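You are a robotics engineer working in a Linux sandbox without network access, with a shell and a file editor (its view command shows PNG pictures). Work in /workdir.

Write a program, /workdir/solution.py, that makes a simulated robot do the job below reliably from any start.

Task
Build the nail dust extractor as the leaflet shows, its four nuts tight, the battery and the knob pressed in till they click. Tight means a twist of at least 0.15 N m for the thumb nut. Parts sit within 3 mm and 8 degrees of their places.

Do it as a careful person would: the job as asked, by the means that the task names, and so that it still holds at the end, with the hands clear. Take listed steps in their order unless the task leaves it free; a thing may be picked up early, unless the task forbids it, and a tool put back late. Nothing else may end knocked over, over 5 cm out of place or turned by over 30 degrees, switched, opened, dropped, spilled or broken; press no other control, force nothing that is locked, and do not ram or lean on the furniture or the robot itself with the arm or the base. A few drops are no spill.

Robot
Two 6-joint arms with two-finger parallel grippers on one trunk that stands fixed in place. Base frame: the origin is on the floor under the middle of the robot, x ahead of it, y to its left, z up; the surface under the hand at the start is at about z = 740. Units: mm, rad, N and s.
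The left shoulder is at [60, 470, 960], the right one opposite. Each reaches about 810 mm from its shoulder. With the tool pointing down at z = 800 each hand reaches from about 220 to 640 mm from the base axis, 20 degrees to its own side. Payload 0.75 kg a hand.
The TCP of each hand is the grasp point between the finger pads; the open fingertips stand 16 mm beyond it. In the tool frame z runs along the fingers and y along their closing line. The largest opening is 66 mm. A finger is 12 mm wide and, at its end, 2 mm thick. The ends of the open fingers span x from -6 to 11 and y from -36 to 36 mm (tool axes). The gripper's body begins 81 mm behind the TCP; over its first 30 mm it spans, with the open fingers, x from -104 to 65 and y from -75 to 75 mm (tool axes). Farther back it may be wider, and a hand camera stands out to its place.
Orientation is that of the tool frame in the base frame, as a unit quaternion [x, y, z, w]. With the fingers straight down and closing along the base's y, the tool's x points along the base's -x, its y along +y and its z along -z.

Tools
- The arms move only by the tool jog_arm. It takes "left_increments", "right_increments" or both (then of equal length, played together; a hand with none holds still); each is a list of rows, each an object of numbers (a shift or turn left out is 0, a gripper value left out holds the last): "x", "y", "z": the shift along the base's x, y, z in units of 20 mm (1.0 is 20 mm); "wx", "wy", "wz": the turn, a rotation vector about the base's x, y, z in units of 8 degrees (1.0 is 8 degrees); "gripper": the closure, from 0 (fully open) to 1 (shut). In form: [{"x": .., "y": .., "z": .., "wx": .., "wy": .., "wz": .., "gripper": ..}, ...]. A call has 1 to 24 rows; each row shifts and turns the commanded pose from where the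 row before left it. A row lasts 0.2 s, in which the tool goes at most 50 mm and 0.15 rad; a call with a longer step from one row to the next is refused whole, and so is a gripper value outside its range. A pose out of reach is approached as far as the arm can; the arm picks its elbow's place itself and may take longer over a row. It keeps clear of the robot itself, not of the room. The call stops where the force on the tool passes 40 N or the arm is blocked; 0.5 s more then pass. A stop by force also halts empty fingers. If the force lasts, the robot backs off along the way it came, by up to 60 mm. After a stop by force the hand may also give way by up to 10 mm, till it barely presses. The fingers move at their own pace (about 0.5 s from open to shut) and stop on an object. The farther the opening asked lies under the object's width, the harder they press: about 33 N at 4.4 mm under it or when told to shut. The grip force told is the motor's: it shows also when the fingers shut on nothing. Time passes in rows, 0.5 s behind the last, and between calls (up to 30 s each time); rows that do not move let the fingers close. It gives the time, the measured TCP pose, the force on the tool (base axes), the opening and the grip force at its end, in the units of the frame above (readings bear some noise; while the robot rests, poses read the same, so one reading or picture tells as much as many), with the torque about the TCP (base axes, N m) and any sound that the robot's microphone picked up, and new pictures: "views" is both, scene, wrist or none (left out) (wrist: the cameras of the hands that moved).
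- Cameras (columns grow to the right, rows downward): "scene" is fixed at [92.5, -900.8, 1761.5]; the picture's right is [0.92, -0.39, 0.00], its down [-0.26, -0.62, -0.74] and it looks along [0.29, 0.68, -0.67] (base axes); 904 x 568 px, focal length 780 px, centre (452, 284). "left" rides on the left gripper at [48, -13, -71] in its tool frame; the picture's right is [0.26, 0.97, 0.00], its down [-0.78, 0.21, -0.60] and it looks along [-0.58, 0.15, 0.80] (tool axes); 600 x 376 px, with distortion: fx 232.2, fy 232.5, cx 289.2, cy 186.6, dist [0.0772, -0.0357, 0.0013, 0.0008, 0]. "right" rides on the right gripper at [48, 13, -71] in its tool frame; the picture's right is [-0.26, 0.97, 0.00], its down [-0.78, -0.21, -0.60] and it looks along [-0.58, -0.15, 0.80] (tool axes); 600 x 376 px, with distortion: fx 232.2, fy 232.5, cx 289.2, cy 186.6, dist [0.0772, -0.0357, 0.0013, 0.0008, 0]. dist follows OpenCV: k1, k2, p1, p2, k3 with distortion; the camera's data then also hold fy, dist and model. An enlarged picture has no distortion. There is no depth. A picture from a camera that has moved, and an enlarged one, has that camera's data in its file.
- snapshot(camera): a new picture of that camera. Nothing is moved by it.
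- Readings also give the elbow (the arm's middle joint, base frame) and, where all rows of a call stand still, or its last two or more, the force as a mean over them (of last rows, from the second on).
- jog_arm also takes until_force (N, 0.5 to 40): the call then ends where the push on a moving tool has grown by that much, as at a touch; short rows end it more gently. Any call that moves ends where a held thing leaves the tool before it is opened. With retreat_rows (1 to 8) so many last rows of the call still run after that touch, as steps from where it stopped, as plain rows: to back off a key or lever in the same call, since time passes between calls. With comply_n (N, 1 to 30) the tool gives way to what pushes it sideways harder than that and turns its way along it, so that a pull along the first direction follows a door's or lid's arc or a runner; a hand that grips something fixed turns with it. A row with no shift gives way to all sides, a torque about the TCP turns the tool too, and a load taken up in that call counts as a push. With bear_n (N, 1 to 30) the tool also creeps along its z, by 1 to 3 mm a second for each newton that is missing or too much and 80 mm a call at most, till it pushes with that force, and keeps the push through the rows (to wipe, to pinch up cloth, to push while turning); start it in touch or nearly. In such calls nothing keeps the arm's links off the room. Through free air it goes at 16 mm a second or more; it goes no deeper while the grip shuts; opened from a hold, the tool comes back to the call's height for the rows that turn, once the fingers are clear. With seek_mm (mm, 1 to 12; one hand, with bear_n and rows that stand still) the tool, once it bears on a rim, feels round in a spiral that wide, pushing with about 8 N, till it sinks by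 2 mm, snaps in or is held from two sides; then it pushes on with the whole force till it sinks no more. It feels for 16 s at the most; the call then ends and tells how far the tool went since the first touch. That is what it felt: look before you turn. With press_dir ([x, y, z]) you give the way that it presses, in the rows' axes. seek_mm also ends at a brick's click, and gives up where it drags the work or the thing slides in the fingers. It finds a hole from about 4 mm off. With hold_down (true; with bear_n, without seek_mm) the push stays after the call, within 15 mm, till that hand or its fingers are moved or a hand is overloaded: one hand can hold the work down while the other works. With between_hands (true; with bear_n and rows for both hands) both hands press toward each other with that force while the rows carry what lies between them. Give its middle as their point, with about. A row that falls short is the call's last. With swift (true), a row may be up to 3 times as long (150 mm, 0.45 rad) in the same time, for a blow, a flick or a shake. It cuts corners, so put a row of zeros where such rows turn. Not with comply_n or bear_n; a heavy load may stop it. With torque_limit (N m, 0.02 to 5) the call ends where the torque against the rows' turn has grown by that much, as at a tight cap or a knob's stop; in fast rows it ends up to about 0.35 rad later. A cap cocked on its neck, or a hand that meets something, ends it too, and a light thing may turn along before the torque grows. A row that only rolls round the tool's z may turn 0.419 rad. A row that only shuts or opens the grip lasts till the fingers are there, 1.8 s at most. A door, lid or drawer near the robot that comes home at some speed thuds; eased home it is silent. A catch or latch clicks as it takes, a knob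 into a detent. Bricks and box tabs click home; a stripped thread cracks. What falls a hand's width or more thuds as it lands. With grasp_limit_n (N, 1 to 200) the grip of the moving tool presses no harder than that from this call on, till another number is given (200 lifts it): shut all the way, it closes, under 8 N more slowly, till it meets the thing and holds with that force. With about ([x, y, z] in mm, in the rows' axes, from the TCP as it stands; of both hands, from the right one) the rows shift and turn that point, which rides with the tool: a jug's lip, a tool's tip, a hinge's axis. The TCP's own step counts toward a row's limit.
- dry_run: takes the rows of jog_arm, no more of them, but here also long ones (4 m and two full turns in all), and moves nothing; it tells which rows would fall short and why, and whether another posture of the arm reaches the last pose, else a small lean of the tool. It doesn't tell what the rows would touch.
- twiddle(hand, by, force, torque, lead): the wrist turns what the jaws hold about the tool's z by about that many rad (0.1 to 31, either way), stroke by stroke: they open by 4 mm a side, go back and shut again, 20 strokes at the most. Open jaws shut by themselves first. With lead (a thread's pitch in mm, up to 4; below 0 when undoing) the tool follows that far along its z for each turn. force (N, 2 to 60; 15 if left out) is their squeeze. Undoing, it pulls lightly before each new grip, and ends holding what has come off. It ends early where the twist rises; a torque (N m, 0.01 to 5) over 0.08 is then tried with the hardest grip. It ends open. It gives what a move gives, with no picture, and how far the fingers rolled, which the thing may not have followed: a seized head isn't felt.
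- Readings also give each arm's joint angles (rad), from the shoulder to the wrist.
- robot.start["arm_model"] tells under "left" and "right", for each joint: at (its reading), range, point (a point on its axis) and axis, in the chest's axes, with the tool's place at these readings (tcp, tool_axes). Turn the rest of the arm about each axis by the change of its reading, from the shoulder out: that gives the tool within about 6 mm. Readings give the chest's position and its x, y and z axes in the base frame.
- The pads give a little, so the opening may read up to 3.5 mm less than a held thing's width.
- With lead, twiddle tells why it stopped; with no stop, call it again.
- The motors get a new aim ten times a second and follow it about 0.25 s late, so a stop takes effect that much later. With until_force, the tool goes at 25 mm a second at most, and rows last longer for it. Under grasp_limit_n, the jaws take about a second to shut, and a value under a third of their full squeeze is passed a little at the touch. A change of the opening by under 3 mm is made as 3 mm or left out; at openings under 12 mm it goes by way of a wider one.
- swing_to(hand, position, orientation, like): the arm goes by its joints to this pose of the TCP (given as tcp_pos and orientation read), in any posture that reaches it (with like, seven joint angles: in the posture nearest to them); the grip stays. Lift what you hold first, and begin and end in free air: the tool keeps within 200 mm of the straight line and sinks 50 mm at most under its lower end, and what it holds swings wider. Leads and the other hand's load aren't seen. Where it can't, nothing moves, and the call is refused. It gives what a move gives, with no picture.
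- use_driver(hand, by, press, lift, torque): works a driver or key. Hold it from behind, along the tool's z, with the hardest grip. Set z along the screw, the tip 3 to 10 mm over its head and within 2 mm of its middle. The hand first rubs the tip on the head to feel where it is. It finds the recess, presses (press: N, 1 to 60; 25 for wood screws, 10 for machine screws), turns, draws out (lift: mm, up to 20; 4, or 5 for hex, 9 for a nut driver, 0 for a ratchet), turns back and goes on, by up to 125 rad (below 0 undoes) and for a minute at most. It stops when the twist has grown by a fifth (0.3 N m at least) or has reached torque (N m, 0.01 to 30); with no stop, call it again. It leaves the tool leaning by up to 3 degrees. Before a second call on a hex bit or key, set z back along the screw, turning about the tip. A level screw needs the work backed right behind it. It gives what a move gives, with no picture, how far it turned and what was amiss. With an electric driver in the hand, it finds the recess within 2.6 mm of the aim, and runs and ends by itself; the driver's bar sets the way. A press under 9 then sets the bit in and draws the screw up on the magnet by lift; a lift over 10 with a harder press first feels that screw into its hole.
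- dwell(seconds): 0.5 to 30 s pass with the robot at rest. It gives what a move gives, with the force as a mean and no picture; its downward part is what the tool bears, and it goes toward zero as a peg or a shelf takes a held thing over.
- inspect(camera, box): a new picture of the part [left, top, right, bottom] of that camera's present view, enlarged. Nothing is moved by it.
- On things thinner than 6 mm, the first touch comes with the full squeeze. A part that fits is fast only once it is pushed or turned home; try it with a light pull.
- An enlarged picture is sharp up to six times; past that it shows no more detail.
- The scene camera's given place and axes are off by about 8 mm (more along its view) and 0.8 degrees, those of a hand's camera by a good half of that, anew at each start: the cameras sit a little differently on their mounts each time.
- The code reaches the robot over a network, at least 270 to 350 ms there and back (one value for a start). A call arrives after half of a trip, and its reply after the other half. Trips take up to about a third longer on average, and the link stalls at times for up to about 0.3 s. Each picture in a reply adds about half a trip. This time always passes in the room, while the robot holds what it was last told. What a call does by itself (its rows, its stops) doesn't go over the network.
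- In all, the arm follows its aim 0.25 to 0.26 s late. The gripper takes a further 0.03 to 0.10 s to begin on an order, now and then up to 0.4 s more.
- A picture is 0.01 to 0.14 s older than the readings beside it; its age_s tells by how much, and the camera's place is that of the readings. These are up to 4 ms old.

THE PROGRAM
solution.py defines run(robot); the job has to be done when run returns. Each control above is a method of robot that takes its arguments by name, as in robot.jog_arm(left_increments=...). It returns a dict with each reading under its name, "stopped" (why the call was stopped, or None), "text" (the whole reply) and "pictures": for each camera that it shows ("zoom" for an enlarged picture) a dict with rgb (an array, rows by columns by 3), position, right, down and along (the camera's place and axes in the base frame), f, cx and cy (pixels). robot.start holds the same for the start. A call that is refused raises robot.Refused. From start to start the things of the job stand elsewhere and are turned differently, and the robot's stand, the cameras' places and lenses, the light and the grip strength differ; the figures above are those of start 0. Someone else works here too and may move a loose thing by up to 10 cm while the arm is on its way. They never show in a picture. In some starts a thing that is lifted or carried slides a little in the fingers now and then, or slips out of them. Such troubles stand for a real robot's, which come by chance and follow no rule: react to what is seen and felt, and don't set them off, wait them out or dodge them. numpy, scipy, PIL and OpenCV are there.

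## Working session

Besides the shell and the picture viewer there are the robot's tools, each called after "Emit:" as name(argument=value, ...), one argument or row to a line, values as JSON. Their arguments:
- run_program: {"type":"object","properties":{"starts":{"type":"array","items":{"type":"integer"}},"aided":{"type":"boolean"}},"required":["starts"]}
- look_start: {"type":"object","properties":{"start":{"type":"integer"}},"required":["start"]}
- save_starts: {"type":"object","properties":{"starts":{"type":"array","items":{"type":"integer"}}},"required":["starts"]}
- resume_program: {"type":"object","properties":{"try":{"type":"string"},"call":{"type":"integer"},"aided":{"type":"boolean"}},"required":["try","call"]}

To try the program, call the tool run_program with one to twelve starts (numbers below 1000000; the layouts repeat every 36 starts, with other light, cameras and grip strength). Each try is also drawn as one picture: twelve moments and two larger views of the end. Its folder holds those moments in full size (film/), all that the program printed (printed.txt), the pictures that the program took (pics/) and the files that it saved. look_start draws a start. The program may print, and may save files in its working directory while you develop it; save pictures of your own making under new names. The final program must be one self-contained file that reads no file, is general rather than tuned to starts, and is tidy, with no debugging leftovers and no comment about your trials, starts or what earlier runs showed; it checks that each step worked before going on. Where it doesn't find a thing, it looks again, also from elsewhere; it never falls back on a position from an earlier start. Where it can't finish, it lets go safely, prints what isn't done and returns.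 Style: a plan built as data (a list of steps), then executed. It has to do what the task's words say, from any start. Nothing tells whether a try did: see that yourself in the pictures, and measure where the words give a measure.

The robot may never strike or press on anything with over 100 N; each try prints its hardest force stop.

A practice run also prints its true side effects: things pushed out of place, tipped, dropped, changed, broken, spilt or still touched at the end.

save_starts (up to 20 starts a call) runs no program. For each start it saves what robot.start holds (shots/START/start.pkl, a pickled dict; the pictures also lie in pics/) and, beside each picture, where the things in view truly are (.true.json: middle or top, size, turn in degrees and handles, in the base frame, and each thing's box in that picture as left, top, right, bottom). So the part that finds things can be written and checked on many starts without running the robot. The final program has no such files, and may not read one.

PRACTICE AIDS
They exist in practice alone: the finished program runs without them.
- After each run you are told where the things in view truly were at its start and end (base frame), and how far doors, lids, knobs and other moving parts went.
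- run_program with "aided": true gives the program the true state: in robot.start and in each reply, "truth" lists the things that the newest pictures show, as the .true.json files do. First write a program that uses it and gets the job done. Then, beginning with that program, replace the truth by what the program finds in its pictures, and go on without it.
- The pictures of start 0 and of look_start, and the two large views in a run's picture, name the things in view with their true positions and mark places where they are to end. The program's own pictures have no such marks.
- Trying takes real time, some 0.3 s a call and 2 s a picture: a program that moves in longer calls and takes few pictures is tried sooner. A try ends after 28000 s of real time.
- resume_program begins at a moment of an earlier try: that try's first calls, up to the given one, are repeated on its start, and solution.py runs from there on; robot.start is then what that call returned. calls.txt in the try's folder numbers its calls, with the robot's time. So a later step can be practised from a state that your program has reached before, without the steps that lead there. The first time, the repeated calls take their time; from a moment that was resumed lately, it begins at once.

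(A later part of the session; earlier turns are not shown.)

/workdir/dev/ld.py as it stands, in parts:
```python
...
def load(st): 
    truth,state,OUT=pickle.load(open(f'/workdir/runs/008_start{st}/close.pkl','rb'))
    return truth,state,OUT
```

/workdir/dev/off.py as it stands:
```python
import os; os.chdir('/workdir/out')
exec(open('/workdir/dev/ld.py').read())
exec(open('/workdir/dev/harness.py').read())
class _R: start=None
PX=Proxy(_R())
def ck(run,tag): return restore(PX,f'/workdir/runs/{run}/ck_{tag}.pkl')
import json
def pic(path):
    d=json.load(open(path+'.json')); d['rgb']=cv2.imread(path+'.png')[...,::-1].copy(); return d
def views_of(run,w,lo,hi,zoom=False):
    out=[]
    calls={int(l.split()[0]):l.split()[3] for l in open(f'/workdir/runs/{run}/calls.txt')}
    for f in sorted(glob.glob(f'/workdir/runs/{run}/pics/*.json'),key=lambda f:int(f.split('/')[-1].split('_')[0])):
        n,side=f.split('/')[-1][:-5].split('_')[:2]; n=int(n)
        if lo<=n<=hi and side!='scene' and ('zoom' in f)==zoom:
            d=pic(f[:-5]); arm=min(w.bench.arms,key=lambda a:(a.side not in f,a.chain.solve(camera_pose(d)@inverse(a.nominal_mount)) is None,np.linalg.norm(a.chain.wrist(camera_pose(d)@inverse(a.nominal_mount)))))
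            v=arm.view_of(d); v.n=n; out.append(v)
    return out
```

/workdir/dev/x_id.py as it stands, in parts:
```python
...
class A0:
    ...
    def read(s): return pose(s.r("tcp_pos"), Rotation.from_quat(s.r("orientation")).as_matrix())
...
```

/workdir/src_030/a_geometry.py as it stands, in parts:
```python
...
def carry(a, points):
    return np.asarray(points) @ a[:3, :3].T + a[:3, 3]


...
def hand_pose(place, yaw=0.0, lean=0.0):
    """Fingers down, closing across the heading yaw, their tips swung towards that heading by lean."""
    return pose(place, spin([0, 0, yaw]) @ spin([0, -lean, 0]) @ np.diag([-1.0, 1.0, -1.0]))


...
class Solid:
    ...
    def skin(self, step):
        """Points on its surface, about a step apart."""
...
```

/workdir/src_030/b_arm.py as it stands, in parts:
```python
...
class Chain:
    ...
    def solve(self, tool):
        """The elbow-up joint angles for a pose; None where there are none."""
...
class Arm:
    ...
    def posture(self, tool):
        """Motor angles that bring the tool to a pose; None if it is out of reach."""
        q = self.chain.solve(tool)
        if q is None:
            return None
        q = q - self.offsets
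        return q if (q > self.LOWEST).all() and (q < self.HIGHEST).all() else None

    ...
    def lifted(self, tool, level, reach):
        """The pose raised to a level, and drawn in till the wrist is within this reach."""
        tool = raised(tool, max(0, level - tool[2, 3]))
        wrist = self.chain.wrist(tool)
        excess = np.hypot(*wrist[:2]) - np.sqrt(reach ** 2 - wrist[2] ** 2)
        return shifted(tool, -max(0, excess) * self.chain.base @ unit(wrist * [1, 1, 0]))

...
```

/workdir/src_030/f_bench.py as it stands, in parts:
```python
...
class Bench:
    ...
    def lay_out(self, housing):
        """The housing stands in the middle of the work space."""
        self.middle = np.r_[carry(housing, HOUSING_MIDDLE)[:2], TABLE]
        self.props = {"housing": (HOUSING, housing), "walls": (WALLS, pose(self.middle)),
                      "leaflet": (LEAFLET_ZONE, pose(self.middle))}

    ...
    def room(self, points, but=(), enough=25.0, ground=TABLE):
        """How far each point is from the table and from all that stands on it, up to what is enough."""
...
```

```bash
cd /workdir; grep -v '  fit\|TEXT' runs/030_start15/log.txt | sed -n '/STEP 13/,$p' | cut -c1-230 | head -170
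```

```text
STEP 13 the nut at 52, 52 call 792 real 782 cpu 117
 TAKE nut [309.7 192.4 740.6] tilt 0 left lean 0->0 cost 0.0  True call 792
   gap 21.2 13.8
   load q0.78 tilt 1.1
   load q0.80 tilt 0.7
   housing q0.68 82 [-0.1  0.5  0.4 -0.  -0.   0.1]
   load q0.79 tilt 0.3
   insert True over -0.1 err [ 0.1 -0.3 -1.7 -0.3  0.7  0.3] push 6.2 call 818
   sighted q0.72 144 [-0.4 -0.1  0.3  0.2  0.1  0. ] call 822
 STROKE left 23 lean 0 D 469
   sighted q0.69 144 [-0.6  0.3  0.4 -0.1 -0.4 -0. ] call 825
   turn 831 2.9 False z83.8 tw [5] maxerr [0.5 0.3 2.9] end [-0.5 -0.3  2.9]
   turn 837 5.7 False z83.5 tw [7] maxerr [0.3 0.4 2.9] end [-0.3  0.4  2.9]
   turn 842 8.6 False z83.1 tw [-1] maxerr [0.2 0.2 1.1] end [-0.2 -0.2  1.1]
   sighted q0.70 144 [-0.6  0.4  0.2 -0.1 -0.3 -0. ] call 843
   turn 848 11.4 False z82.9 tw [-4] maxerr [0.7 1.4 1.7] end [-0.7 -1.4  1.7]
   turn 853 14.3 False z82.5 tw [-1] maxerr [0.4 0.3 1.4] end [-0.4 -0.3  1.4]
   turn 858 17.2 False z82.2 tw [0] maxerr [0.1 0.6 1.4] end [0.1 0.6 1.4]
   sighted q0.71 144 [-1.   0.3  0.3  0.  -0.3 -0. ] call 859
   turn 864 20.0 False z82.2 tw [-4] maxerr [0.8 0.1 1.6] end [-0.8  0.1  1.6]
   turn 869 22.9 False z81.8 tw [2] maxerr [0.9 0.4 0.9] end [-0.9 -0.4  0.9]
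   turn 874 25.7 False z81.4 tw [0] maxerr [1.1 0.2 0.8] end [-1.1 -0.2  0.8]
   sighted q0.71 144 [ 0.   0.  -0.1  0.1 -0.3 -0. ] call 875
   turn 880 28.6 False z80.9 tw [6] maxerr [0.5 0.2 2. ] end [-0.5  0.2  2. ]
   turn 885 31.5 False z80.6 tw [-3] maxerr [0.6 0.4 1.4] end [-0.6  0.4  1.4]
   turn 900 34.3 False z80.2 tw [4, 0, 0, 3, 6, 2, 6, 6, 1, -3, -3] maxerr [1.3 0.6 0.3] end [-1.3 -0.6 -0.1]
   sighted q0.72 144 [ 0.1  0.3  0.1 -0.1 -0.2 -0. ] call 901
   turn 916 37.2 False z79.9 tw [9, 1, 7, 7, 3, 5, 6, 3, -1, 5, 0] maxerr [1.  0.3 0.5] end [-0.6  0.3 -0.2]
   turn 928 39.3 True z79.7 tw [7, 4, 5, 7, 11, 13, 31, 29] maxerr [1.1 0.8 0.3] end [-0.7  0.8  0.1]
   turn 943 42.1 False z79.3 tw [29, 24, 3, 28, 15, 16, 23, 4, 23, 14, 22] maxerr [1.6 1.2 0.9] end [-0.1  0.3 -0.2]
   sighted q0.71 144 [-0.8  0.5  0.2 -0.  -0.1 -0. ] call 944
   turn 952 43.2 True z79.4 tw [7, 25, 8, 35] maxerr [2.8 0.5 0.4] end [-2.8 -0.2  0.1]
   turn 962 44.7 True z79.2 tw [0, 22, 10, 27, 21, 18] maxerr [5.3 2.8 0.5] end [-5.3  2.8 -0.5]
   MOVE_HOUSING q0.73 [-3.3  1.3  0.1 -0.  -0.   1.4]
CK 14 call 965 t 1821.1
STEP 14 the nut at 52, -52 call 965 real 1249 cpu 120
 TAKE nut [288.6  55.8 739.8] tilt 0 left lean 0->0 cost 0.1  True call 965
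   gap 20.5 15.2
   load q0.76 tilt 1.0
   load q0.80 tilt 0.2
   housing q0.72 138 [ 0.7  0.6 -0.   0.   0.   0.1]
   load q0.79 tilt 0.8
   insert True over 0.4 err [-0.4 -0.2 -1.2 -0.7  0.3 -0.2] push 7.0 call 993
   sighted q0.71 144 [-0.3 -0.4  0.2  0.2 -0.1  0. ] call 997
 STROKE left 23 lean 0 D 518
   sighted q0.72 144 [ 0.   0.1  0.5 -0.2 -0.1 -0. ] call 1000
   turn 1006 2.9 False z83.9 tw [0] maxerr [1.1 0.7 3.9] end [-1.1 -0.7  3.9]
   turn 1012 5.7 False z83.6 tw [-2] maxerr [0.8 1.1 4.7] end [-0.8 -1.1  4.7]
   turn 1017 8.6 False z83.2 tw [2] maxerr [0.5 0.2 1.8] end [-0.5 -0.2  1.8]
   sighted q0.71 144 [-0.8  0.4  0.   0.   0.   0. ] call 1018
   turn 1023 11.4 False z82.9 tw [1] maxerr [1.  0.1 1.7] end [-1.  -0.1  1.7]
   turn 1028 14.3 False z82.5 tw [-2] maxerr [0.6 0.3 2.2] end [-0.6 -0.3  2.2]
   turn 1033 17.2 False z82.2 tw [3] maxerr [0.5 0.  1.8] end [-0.5  0.   1.8]
   sighted q0.72 144 [-0.3  0.7  0.2  0.1  0.  -0. ] call 1034
   turn 1039 20.0 False z82.0 tw [4] maxerr [0.8 0.4 0.2] end [-0.8  0.4  0.2]
   turn 1044 22.9 False z81.6 tw [0] maxerr [0.7 0.5 1.8] end [-0.7  0.5  1.8]
   turn 1049 25.7 False z81.3 tw [3] maxerr [0.5 0.1 1.8] end [-0.5  0.1  1.8]
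   sighted q0.71 144 [-0.5  0.1  0.1 -0.  -0.2  0. ] call 1050
   turn 1055 28.6 False z81.0 tw [0] maxerr [0.3 0.  1.1] end [-0.3  0.   1.1]
   turn 1060 31.5 False z80.6 tw [1] maxerr [0.1 0.1 1.5] end [0.1 0.1 1.5]
   turn 1075 34.3 False z80.3 tw [1, 10, 4, 7, 6, 9, 5, 2, 1, 3, 0] maxerr [0.8 0.2 1.1] end [-0.2  0.2  0.8]
   sighted q0.70 144 [-1.   0.4 -0.3  0.1 -0.1 -0. ] call 1076
   turn 1091 37.2 False z79.6 tw [0, 6, 2, 1, 2, 5, 3, 1, 5, 2, 1] maxerr [1.2 0.4 1.5] end [-0.6  0.4  1.3]
   turn 1104 39.5 True z79.3 tw [3, 6, 11, 9, 11, 2, 23, 24, 30] maxerr [1.7 2.2 2.3] end [-0.5  2.2  1.8]
   turn 1114 41.1 True z79.1 tw [4, 27, 8, 24, 24, 22] maxerr [5.  4.2 0.8] end [-5.   4.2 -0.8]
   MOVE_HOUSING q0.74 [-3.4  2.3 -0.   0.  -0.  -0.6]
CK 15 call 1117 t 2139.6
STEP 15 the nut at -52, 52 call 1117 real 1637 cpu 123
 TAKE nut [284.6 298.4 740.4] tilt 0 left lean 5->5 cost 0.1  True call 1117
   gap 20.5 13.4
   load q0.74 tilt 0.7
   load q0.75 tilt 0.6
   housing q0.70 215 [-0.1  0.7  0.1 -0.  -0.  -0.1]
   load q0.73 tilt 0.6
   insert True over -0.3 err [-0.4 -0.3 -1.7 -0.8 -0.4  0. ] push 8.7 call 1142
   sighted q0.70 144 [-0.1 -0.2  0.2 -0.2  0.2 -0. ] call 1146
 STROKE left 23 lean 0 D 368
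   sighted q0.72 144 [-0.5  0.4  0.6  0.  -0.2  0. ] call 1149
   turn 1155 2.9 False z84.0 tw [-2] maxerr [2.4 1.1 0.4] end [-2.4  1.1  0.4]
   turn 1161 5.7 False z83.6 tw [0] maxerr [1.  0.4 2.1] end [-1.  -0.4  2.1]
   turn 1166 8.6 False z83.2 tw [2] maxerr [0.7 0.2 1.4] end [-0.7  0.2  1.4]
   sighted q0.71 144 [-0.7  0.4  0.2 -0.1 -0.3 -0. ] call 1167
   turn 1172 11.4 False z83.1 tw [-3] maxerr [1.3 0.5 0.7] end [-1.3 -0.5  0.7]
   turn 1177 14.3 False z82.7 tw [-1] maxerr [0.6 0.  0.9] end [-0.6  0.   0.9]
   turn 1182 17.2 False z82.3 tw [9] maxerr [0.9 0.5 1. ] end [-0.9 -0.5  1. ]
   sighted q0.72 144 [-0.7  0.2 -0.2  0.1 -0.2 -0. ] call 1183
   turn 1188 20.0 False z81.8 tw [0] maxerr [1.1 0.4 0.1] end [-1.1 -0.4 -0.1]
   turn 1193 22.9 False z81.4 tw [7] maxerr [0.9 0.  0.9] end [-0.9 -0.   0.9]
   turn 1198 25.7 False z81.0 tw [-2] maxerr [0.7 0.1 1.2] end [-0.7  0.1  1.2]
   sighted q0.71 144 [-0.5  0.5  0.2  0.  -0.1 -0. ] call 1199
   turn 1204 28.6 False z80.8 tw [0] maxerr [1.1 0.5 1.5] end [-1.1 -0.5  1.5]
   turn 1209 31.5 False z80.5 tw [-2] maxerr [0.7 0.8 1.1] end [-0.7  0.8  1.1]
   turn 1224 34.3 False z80.1 tw [-2, 5, 7, 1, 7, 11, 3, 9, 0, 0, 0] maxerr [1.5 0.8 0.5] end [-0.4  0.6  0.3]
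   sighted q0.70 144 [-0.5  0.2  0.4 -0.1 -0.4 -0. ] call 1225
   turn 1240 37.2 False z80.1 tw [5, 6, 5, 0, 7, 0, 9, 6, 1, 0, -2] maxerr [1.  0.6 1. ] end [-1.  -0.1  0.5]
   turn 1256 40.0 False z79.8 tw [8, 7, 5, 1, 6, 6, 9, 3, -3, 0, 0] maxerr [0.4 0.7 2.5] end [-0.4 -0.5  2. ]
   turn 1269 42.4 True z79.5 tw [2, 10, 2, 3, 15, 10, 11, 17, 35] maxerr [0.5 0.9 2. ] end [-0.4 -0.8  1.8]
   sighted q0.69 144 [-0.9  0.6 -0.2 -0.1 -0.1 -0. ] call 1270
   turn 1285 45.2 False z78.9 tw [-3, 28, 28, -4, 22, 6, 28, 21, -6, 19, 4] maxerr [2.  1.3 0.8] end [-0.6  0.6 -0.8]
   turn 1296 47.1 True z78.6 tw [19, 10, 13, 10, 29, 13, 22] maxerr [2.7 2.2 0.4] end [-2.7  2.2 -0.4]
   STOP 1309 jog_arm stopped in row 3 (left hand): the held thing left the tool; the commanded pose is now the measured one
 TROUBLE stopped in row 3 (left hand): the held thing left the tool; the commanded pose is now the measured one call 1309
 RECOVER call 1309
   MOVE_HOUSING q0.70 [-2.6  7.1 -0.1  0.  -0.  -1.7]
   NOT SIGHTED q0.81 144 [ 3.8 -2.3  0.3  0.2  0.6 -0. ] call 1316
 TROUBLE the nut  call 1316
 EX 1320 [373.9 297.3 829.8] ['nut'] ('nut', array([377.8, 294.7, 819.2]), 'tilt 0')
 SEARCH 1320 ['nut'] 150
 EX 1344 [371.5 295.7 833. ] ['nut'] ('nut', array([377.9, 294.8, 819.1]), 'tilt 0')
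 EX 1348 [702.8 163.1 776. ] ['nut'] None
 TROUBLE no hand can look at 292, -25 call 1350
 EX 1354 [426.6 245.5 839. ] ['nut'] None
 TROUBLE no hand can look at 727, 383 call 1356
 EX 1360 [696.8  57.8 773. ] ['nut'] None
 EX 1362 [438.7 253.1 839. ] ['nut'] None
 EX 1366 [719.1 362.7 782. ] ['nut'] None
 TROUBLE no hand can look at 502, 124 call 1366
 TROUBLE no hand can look at 721, 60 call 1366
 TAKE nut [383.4 -26.3 749. ] tilt 0 left lean 5->5 cost 0.2  True call 1366
   gap 20.7 13.4
   load q0.78 tilt 1.6
   load q0.73 tilt 0.4
   housing q0.64 193 [ 0.9  0.1  0.  -0.  -0.  -0.3]
   insert False over 8.5 err [-0.6 -0.1 -3.4  0.3  0.   0.1] push 10.3 call 1390
   load q0.73 tilt 0.7
   housing q0.63 191 [ 0.9  0.  -0.  -0.  -0.  -0.3]
   insert False over 8.9 err [-0.2 -0.7 -3.8  0.5 -0.2 -0.2] push 11.2 call 1405
   load q0.71 tilt 0.7
   housing q0.62 190 [ 1.1  0.1  0.  -0.  -0.  -0.3]
   insert False over 9.2 err [-0.7  0.3 -4.1  0.1  0.4  0.1] push 10.8 call 1420
   load q0.70 tilt 0.6
   housing q0.64 190 [ 1.   0.1  0.1  0.  -0.  -0.3]
   insert False over 8.8 err [-1.5 -0.  -3.8  0.6  0.3 -0.2] push 10.8 call 1430
   load q0.70 tilt 0.6
   housing q0.63 190 [ 1.   0.1  0.1 -0.  -0.  -0.3]
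   insert False over 8.9 err [-0.6  0.  -3.9  0.6  0.1  0. ] push 13.1 call 1440
   load q0.71 tilt 0.5
   housing q0.63 190 [ 1.   0.1  0.   0.  -0.  -0.3]
   insert False over 9.3 err [-0.5  0.8 -4.2  0.3  0.3  0. ] push 9.6 call 1455
 TROUBLE it doesn't go in call 1456
 RECOVER call 1456
 TROUBLE the nut  call 1471
   MOVE_HOUSING q0.72 [ 0.1 -0.7 -0.   0.1  0.  -0.2]
 EX 1477 [383.8 -25.  753.7] ['nut'] ('nut', array([382.7, -25.6, 748. ]), 'tilt 0')
 SEARCH 1477 ['nut'] 150
 EX 1497 [424.9 227.  839. ] ['nut'] None
 EX 1501 [714.6  56.5 815. ] ['nut'] None
 TROUBLE no hand can look at 712, 166 call 1503
 TROUBLE no hand can look at 710, 168 call 1505
 TROUBLE no hand can look at 727, 376 call 1507
 EX 1511 [740.7 362.6 824. ] ['nut'] None
 EX 1515 [717.2 274.8 797. ] ['nut'] None
 TAKE nut [382.7 -25.6 748. ] tilt 0 left lean 5->5 cost 0.5  True call 1515
   gap 21.2 14.8
   load q0.80 tilt 1.2
   load q0.71 tilt 0.4
   housing q0.62 193 [ 0.8  0.7 -0.1 -0.  -0.  -0.2]
   insert False over 7.8 err [-1.  -0.  -2.7  0.3 -0.1  0. ] push 6.3 call 1538
   load q0.72 tilt 0.1
   housing q0.65 203 [ 0.5  0.5 -0.  -0.  -0.  -0.2]
   insert False over 8.4 err [-0.   0.  -3.3  0.5 -0.3 -0.2] push 6.1 call 1548
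   load q0.72 tilt 0.2
   housing q0.63 188 [ 0.8  0.7  0.  -0.  -0.  -0.2]
   insert False over 7.6 err [-1.2 -0.1 -2.5  0.4 -0.2 -0.2] push 7.2 call 1558
   load q0.72 tilt 0.3
   housing q0.63 187 [ 0.8  0.6  0.1 -0.  -0.  -0.1]
   insert False over 7.6 err [-0.8  0.4 -5.   0.9 -0.  -0.1] push 10.8 call 1573
   load q0.70 tilt 0.2
   housing q0.62 184 [ 0.6  0.6 -0.  -0.  -0.  -0.1]
   insert False over 8.6 err [-0.4 -0.3 -3.5  0.9 -0.3 -0.1] push 6.4 call 1587
```

```bash
cd /workdir && cat runs/030_start13/log.txt | cut -c1-200 | tail -30; tail -5 runs/030_start13/calls.txt | cut -c1-300; for s in 25 1; do echo == $s; grep -v '  fit\|TEXT' runs/030_start$s/log.txt | sed -n '/STEP 0/,/Traceback/p' | cut -c1-200; done
```

```text
 TROUBLE there is no free way for the right hand call 71
Traceback (most recent call last):
  File "solution.py", line 2340, in run
    try: main(PX)
         ~~~~^^^^
  File "solution.py", line 2410, in main
    w=Builder(P); w.prepare(); checkpoint(P,w,'00'); TRACE[0]=1
                  ~~~~~~~~~^^
  File "solution.py", line 2088, in prepare
    self.finder.survey()
    ~~~~~~~~~~~~~~~~~~^^
  File "solution.py", line 1476, in survey
    views = list(sweep(bench, work_space(bench, 15), 50))
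  File "solution.py", line 1312, in sweep
    bench.travel(arm, tool)
    ~~~~~~~~~~~~^^^^^^^^^^^
  File "solution.py", line 1146, in travel
    self.park(other)
    ~~~~~~~~~^^^^^^^
  File "solution.py", line 1162, in park
    self.go(arm, hand_pose(arm.chain.shoulder * [0, 0.9, 0] + [320, 0, 1020]))
    ~~~~~~~^^^^^^^^^^^^^^^^^^^^^^^^^^^^^^^^^^^^^^^^^^^^^^^^^^^^^^^^^^^^^^^^^^^
  File "solution.py", line 1154, in go
    raise Trouble("there is no free way for the %s hand" % arm.side)
<run_path>.Trouble: there is no free way for the right hand

67 126.3 s snapshot
68 128.7 s jog_arm
69 129.1 s snapshot
70 132.0 s jog_arm
71 132.4 s snapshot
== 25
STEP 0 the damper at 52, 52 call 254 real 305 cpu 88
 TAKE nut [340.5 -45.6 739.3] tilt 0 right lean 0->0 cost 0.1  [ 416.  -224.8  748. ] call 254
   gap 21.1 12.5
 TROUBLE the nut  call 280
 EX 284 [ 414.8 -225.9  755.8] ['nut'] ('nut', array([ 414.7, -225.3,  747.4]), 'tilt 0')
 TAKE spacer [347.   11.1 740. ] tilt 0 right lean 0->0 cost 0.4  [ 416.  -274.8  748. ] call 284
   gap 10.9 15.8
 TROUBLE the spacer  call 307
 EX 311 [ 413.6 -276.5  755. ] ['spacer'] ('spacer', array([ 413.6, -276.3,  747.7]), 'tilt 0')
 POKE right lean 0
 PULL [-100.    0.    0.] gap 3.7 call 320
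   MOVE_HOUSING q0.77 [-100.    0.    0.    0.    0.    0.]
   MOVE_HOUSING q0.65 [-1.4 -1.2 -0.4 -0.  -0.  -0.4]
 TAKE damper [314.3 214.1 738.6] tilt 0 left lean 0->0 cost 0.1  True call 335
   gap 13.9 12.7
   load q0.74 tilt 1.0
   load q0.76 tilt 0.4
   housing q0.66 163 [ 0.2  0.5 -0.1 -0.   0.  -0.1]
   load q0.72 tilt 6.8
   insert True over -1.8 err [ 0.3  0.7  0.2 -0.1  0.3  0.1] push 1.0 call 365
   sighted q0.87 42 [-0.1 -0.4 -0.   0.1 -0.   0. ] call 369
CK 01 call 369 t 824.7
STEP 1 the damper at 52, -52 call 369 real 392 cpu 97
 TAKE damper [379.  472.7 738.6] tilt 0 left lean 15->15 cost 0.8  True call 369
   gap 14.3 12.6
   load q0.82 tilt 1.0
   load q0.85 tilt 0.2
   housing q0.71 225 [0.1 0.2 0.1 0.  0.  0.1]
   load q0.81 tilt 0.3
   insert True over -4.3 err [ 0.6  0.  -1.8  0.1  0.6  0.1] push -0.6 call 400
   sighted q0.87 43 [ 0.   0.1 -0.3 -0.1  0.  -0. ] call 404
CK 02 call 404 t 880.1
STEP 2 the damper at -52, 52 call 404 real 416 cpu 97
 TAKE damper [672.4 164.4 738.9] tilt 0 left lean 30->30 cost 2.0  True call 404
   gap 13.9 12.8
   load q0.85 tilt 0.3
   load q0.84 tilt 0.4
   housing q0.69 333 [-0.4 -0.1  0.3 -0.1 -0.   0.1]
   load q0.62 tilt 3.9
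   insert True over -1.1 err [0.8 0.3 0.  0.5 0.5 0.3] push 1.4 call 433
   NOT SIGHTED q0.00 0 [0. 0. 0. 0. 0. 0.] call 437
 TROUBLE the damper doesn't show in its seat call 437
 RECOVER call 437
   sighted q0.87 43 [ 0.3  0.2 -0.1 -0.   0.  -0. ] call 442
END real 445 cpu 99
Traceback (most recent call last):
== 1
STEP 0 the damper at 52, 52 call 253 real 304 cpu 86
 TAKE nut [299.1  99.  740.2] tilt 0 left lean 0->0 cost 0.0  [393.  222.6 748. ] call 253
   gap 21.2 12.6
 TROUBLE the nut  call 276
 EX 280 [391.9 223.2 753.5] ['nut'] ('nut', array([391.1, 223.8, 748.5]), 'tilt 0')
 TAKE damper [293.4  51.2 739.4] tilt 0 left lean 0->0 cost 0.0  [368.  197.6 748. ] call 280
   gap 14.2 12.2
 TROUBLE the damper  call 302
 EX 306 [366.9 198.3 755.3] ['damper'] ('damper', array([366.7, 198.8, 748.6]), 'tilt 0')
 TAKE spacer [323.5 -94.3 740.2] tilt 0 right lean 0->0 cost 0.1  [ 368.  -277.4  748. ] call 306
   gap 10.9 15.1
 TROUBLE the spacer  call 332
 EX 336 [ 366.1 -278.4  755.2] ['spacer'] ('spacer', array([ 366.3, -279.2,  748.1]), 'tilt 0')
 POKE right lean 0
 PULL [-24.5  -5.2   0. ] gap 3.8 call 345
   MOVE_HOUSING q0.80 [-24.5  -5.2   0.    0.    0.    0. ]
   MOVE_HOUSING q0.67 [ 0.  -0.7 -0.   0.   0.  -0.3]
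 TAKE damper [366.7 198.8 748.6] tilt 0 left lean 5->5 cost 0.3  True call 354
   gap 14.2 12.2
   load q0.79 tilt 0.6
   load q0.80 tilt 0.4
   housing q0.68 190 [ 0.3  0.   0.1 -0.   0.  -0.1]
   load q0.71 tilt 8.0
   insert True over -2.2 err [ 0.   0.7 -1.3  0.5  0.6  0.1] push 0.1 call 384
   sighted q0.87 42 [ 0.  -0.3 -0.4  0.1 -0.   0. ] call 388
CK 01 call 388 t 868.5
STEP 1 the damper at 52, -52 call 388 real 402 cpu 93
 TAKE damper [354.4 293.1 748. ] tilt 0 left lean 20->20 cost 1.4  True call 388
   gap 14.2 12.2
   load q0.87 tilt 2.2
   load q0.87 tilt 0.6
   housing q0.71 214 [ 0.   0.   0.1  0.  -0.   0.1]
   load q0.70 tilt 5.9
   insert True over -3.7 err [-0.1  0.4  0.   0.6  0.8  0. ] push -1.1 call 419
   sighted q0.87 43 [ 0.3  0.4 -0.2 -0.   0.  -0. ] call 423
CK 02 call 423 t 923.3
STEP 2 the damper at -52, 52 call 423 real 435 cpu 94
 TAKE damper [450.6 129.  740.9] tilt 0 left lean 5->5 cost 0.8  True call 423
   gap 13.8 13.3
   load q0.84 tilt 1.2
   load q0.81 tilt 0.6
   housing q0.61 168 [ 0.3 -0.3  0.   0.   0.  -0.1]
   load q0.63 tilt 6.7
   insert True over -2.8 err [ 0.5 -0.4  1.3 -0.1  0.7 -0. ] push 0.4 call 451
   sighted q0.87 41 [-0.2  0.4 -0.6 -0.  -0.  -0. ] call 455
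CK 03 call 455 t 971.5
STEP 3 the damper at -52, -52 call 455 real 459 cpu 95
 TAKE damper [619.1  87.9 740.5] tilt 0 left lean 30->30 cost 2.1  True call 455
   gap 14.3 12.6
   load q0.85 tilt 0.6
   load q0.87 tilt 0.4
   housing q0.77 294 [-0.2 -0.2  0.1 -0.  -0.   0. ]
   load q0.75 tilt 1.4
   insert True over -2.7 err [ 0.8 -0.2 -0.1  0.6  1.  -0.1] push 1.1 call 483
   NOT SIGHTED q0.00 0 [ 0. -0.  0.  0.  0.  0.] call 487
 TROUBLE the damper doesn't show in its seat call 487
 RECOVER call 487
   sighted q0.85 42 [ 0.1 -0.2 -0.4  0.1 -0.1 -0. ] call 492
END real 486 cpu 97
Traceback (most recent call last):
```

```bash
cd /workdir && ls runs/030_start13/pics | tail -8; cat > dev/w4.py <<'EOF'
exec(open('/workdir/dev/off.py').read())
np.set_printoptions(suppress=True,precision=2,linewidth=220)
rec=pickle.load(open('/workdir/runs/030_start13/rec.pkl','rb'))
for r in rec[-6:]: print(r[0],r[2],r[5])
w=ck('030_start15','00'); b=w.bench; b.things=[]; b.lay_out(b.housing)
a=b.arms[1]; a.offsets[:]=0
side,cmd,q,F,way,aim=[r for r in rec if r[0]=='right'][-1]
a.aim=aim; print(a.target)
goal=hand_pose(a.chain.shoulder * [0, 0.9, 0] + [320, 0, 1020])
print(b.room(carry(a.target,a.skin())).min(), b.way(a,goal) is not None)
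for level,reach in ((860, 590), (900, 590), (950, 590), (900, 480), (980, 450), (1000, 370)):
    print(level,reach,[a.chain.solve(a.lifted(t,level,reach)) for t in (a.target,goal)],[a.posture(a.lifted(t,level,reach)) is not None for t in (a.target,goal)])
EOF
python dev/w4.py; grep -h 'STROKE\|turn ' runs/029_start*/log.txt | cut -c1-170
```

```text
082_right.json
082_right.png
085_right.json
085_right.png
087_right.json
087_right.png
089_right.json
089_right.png
right [ 1.39  0.93  0.67 -0.7   1.17  1.44] [ 1.39  0.94  0.67 -0.7   1.18  1.43]
right [0.96 0.87 0.53 0.19 1.21 1.95] [0.96 0.87 0.54 0.19 1.2  1.95]
right [ 0.67  0.51  1.1  -0.08  1.52  1.39] [ 0.67  0.52  1.08 -0.08  1.53  1.39]
right [ 0.81  0.45  1.18 -0.01  1.53  1.37] [ 0.81  0.45  1.17 -0.01  1.53  1.37]
right [0.6  0.48 1.28 0.42 1.63 1.13] [0.6  0.48 1.28 0.42 1.64 1.13]
right [0.3  0.8  0.58 0.01 1.79 0.84] [0.31 0.78 0.62 0.   1.78 0.84]
[[  -0.86    0.51   -0.03  577.06]
 [   0.51    0.86   -0.01 -305.31]
 [   0.02   -0.02   -1.    985.37]
 [   0.      0.      0.      1.  ]]
23.64844650712007 False
860 590 [array([0.31, 0.76, 0.65, 0.  , 1.76, 0.84]), array([ 0.18, -0.3 ,  2.02,  0.  ,  1.42,  0.18])] [True, True]
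900 590 [array([0.31, 0.76, 0.65, 0.  , 1.76, 0.84]), array([ 0.18, -0.3 ,  2.02,  0.  ,  1.42,  0.18])] [True, True]
950 590 [array([0.31, 0.76, 0.65, 0.  , 1.76, 0.84]), array([ 0.18, -0.3 ,  2.02,  0.  ,  1.42,  0.18])] [True, True]
900 480 [array([0.31, 0.24, 1.51, 0.  , 1.42, 0.84]), array([ 0.18, -0.3 ,  2.02,  0.  ,  1.42,  0.18])] [True, True]
980 450 [array([0.31, 0.13, 1.66, 0.  , 1.38, 0.84]), array([ 0.18, -0.3 ,  2.02,  0.  ,  1.42,  0.18])] [True, True]
1000 370 [array([ 0.31, -0.23,  2.02,  0.  ,  1.38,  0.84]), array([ 0.18, -0.3 ,  2.02,  0.  ,  1.42,  0.18])] [True, True]
 STROKE left 23 lean 0 D 528
   turn 867 2.9 False z84.3 tw [7] maxerr [0.2 0.6 3.5] end [-0.2 -0.6  3.5]
   turn 872 5.7 False z83.9 tw [5] maxerr [0.8 1.  1.5] end [0.8 1.  1.5]
   turn 877 8.6 False z83.6 tw [8] maxerr [0.  0.1 3.7] end [-0.   0.1  3.7]
   turn 883 11.4 False z83.6 tw [5] maxerr [0.6 0.4 0.1] end [-0.6 -0.4 -0.1]
   turn 888 14.3 False z83.2 tw [3] maxerr [0.2 0.3 0.7] end [-0.2  0.3  0.7]
   turn 893 17.2 False z82.9 tw [5] maxerr [0.7 0.6 0.6] end [-0.7 -0.6 -0.6]
   turn 899 20.0 False z82.3 tw [3] maxerr [0.3 0.3 1.7] end [-0.3  0.3  1.7]
   turn 904 22.9 False z82.0 tw [1] maxerr [0.5 0.3 0.9] end [-0.5 -0.3  0.9]
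   turn 909 25.7 False z81.6 tw [3] maxerr [0.6 0.4 0.2] end [-0.6 -0.4 -0.2]
   turn 915 28.6 False z81.2 tw [6] maxerr [0.7 0.2 0.7] end [-0.7 -0.2  0.7]
   turn 920 31.5 False z80.9 tw [5] maxerr [0.7 0.3 0.2] end [-0.7 -0.3  0.2]
   turn 935 34.3 False z80.5 tw [2, 0, 0, -1, 0, 2, 2, 8, -3, 4, -1] maxerr [1.  0.5 1.7] end [-0.6 -0.2  0.9]
   turn 951 37.2 False z80.5 tw [7, 0, 4, 0, 0, 3, 3, 3, 5, 8, 2] maxerr [1.1 0.9 0.7] end [-1.1 -0.8 -0.7]
   turn 963 39.3 True z80.3 tw [0, 4, 8, 13, 14, 25, 9, 35] maxerr [1.4 0.8 0.4] end [-1.2 -0.1 -0.1]
   turn 969 39.8 True z80.2 tw [32, 39] maxerr [0.5 0.9 1.2] end [-0.5 -0.9  1.2]
 STROKE left 23 lean 5 D 589
   turn 831 2.9 False z83.1 tw [8] maxerr [0.8 0.7 2.4] end [0.8 0.7 2.4]
   turn 837 5.7 False z82.7 tw [1] maxerr [0.7 0.2 0.7] end [ 0.7 -0.2  0.7]
   turn 842 8.6 False z82.4 tw [8] maxerr [1.5 0.6 0.8] end [ 1.5  0.6 -0.8]
   turn 849 11.4 False z82.0 tw [5] maxerr [0.8 0.7 0.8] end [ 0.8  0.7 -0.8]
   turn 854 14.3 False z81.6 tw [5] maxerr [0.8 0.6 0.3] end [0.8 0.6 0.3]
   turn 860 17.2 False z81.3 tw [5] maxerr [1.  0.2 2.4] end [1.  0.2 2.4]
   turn 866 20.0 False z81.1 tw [5] maxerr [1.1 0.6 2. ] end [1.1 0.6 2. ]
   turn 871 22.9 False z80.8 tw [4] maxerr [1.1 0.8 0.4] end [1.1 0.8 0.4]
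   turn 876 25.7 False z80.4 tw [6] maxerr [1.6 0.9 0.3] end [ 1.6  0.9 -0.3]
   turn 883 28.6 False z80.0 tw [5] maxerr [1.9 0.3 4.1] end [1.9 0.3 4.1]
   turn 888 31.5 False z79.7 tw [4] maxerr [2.1 1.1 0.8] end [ 2.1  1.1 -0.8]
   turn 904 34.3 False z79.3 tw [1, 4, -2, 2, 2, 2, 0, 5, 7, 2, 5] maxerr [1.8 1.3 1.8] end [ 1.8  1.3 -1.7]
   turn 920 37.2 False z78.8 tw [3, 0, 4, 0, -2, 5, 8, 3, 5, 4, 9] maxerr [2.1 0.6 2.1] end [ 2.  -0.3 -1.9]
   turn 933 39.3 True z78.6 tw [7, 7, 10, 10, 16, 26, 8, 33] maxerr [1. 2. 1.] end [1.  2.  0.7]
   turn 938 39.5 True z78.5 tw [36] maxerr [1.4 0.5 1. ] end [ 1.4 -0.5  1. ]
```

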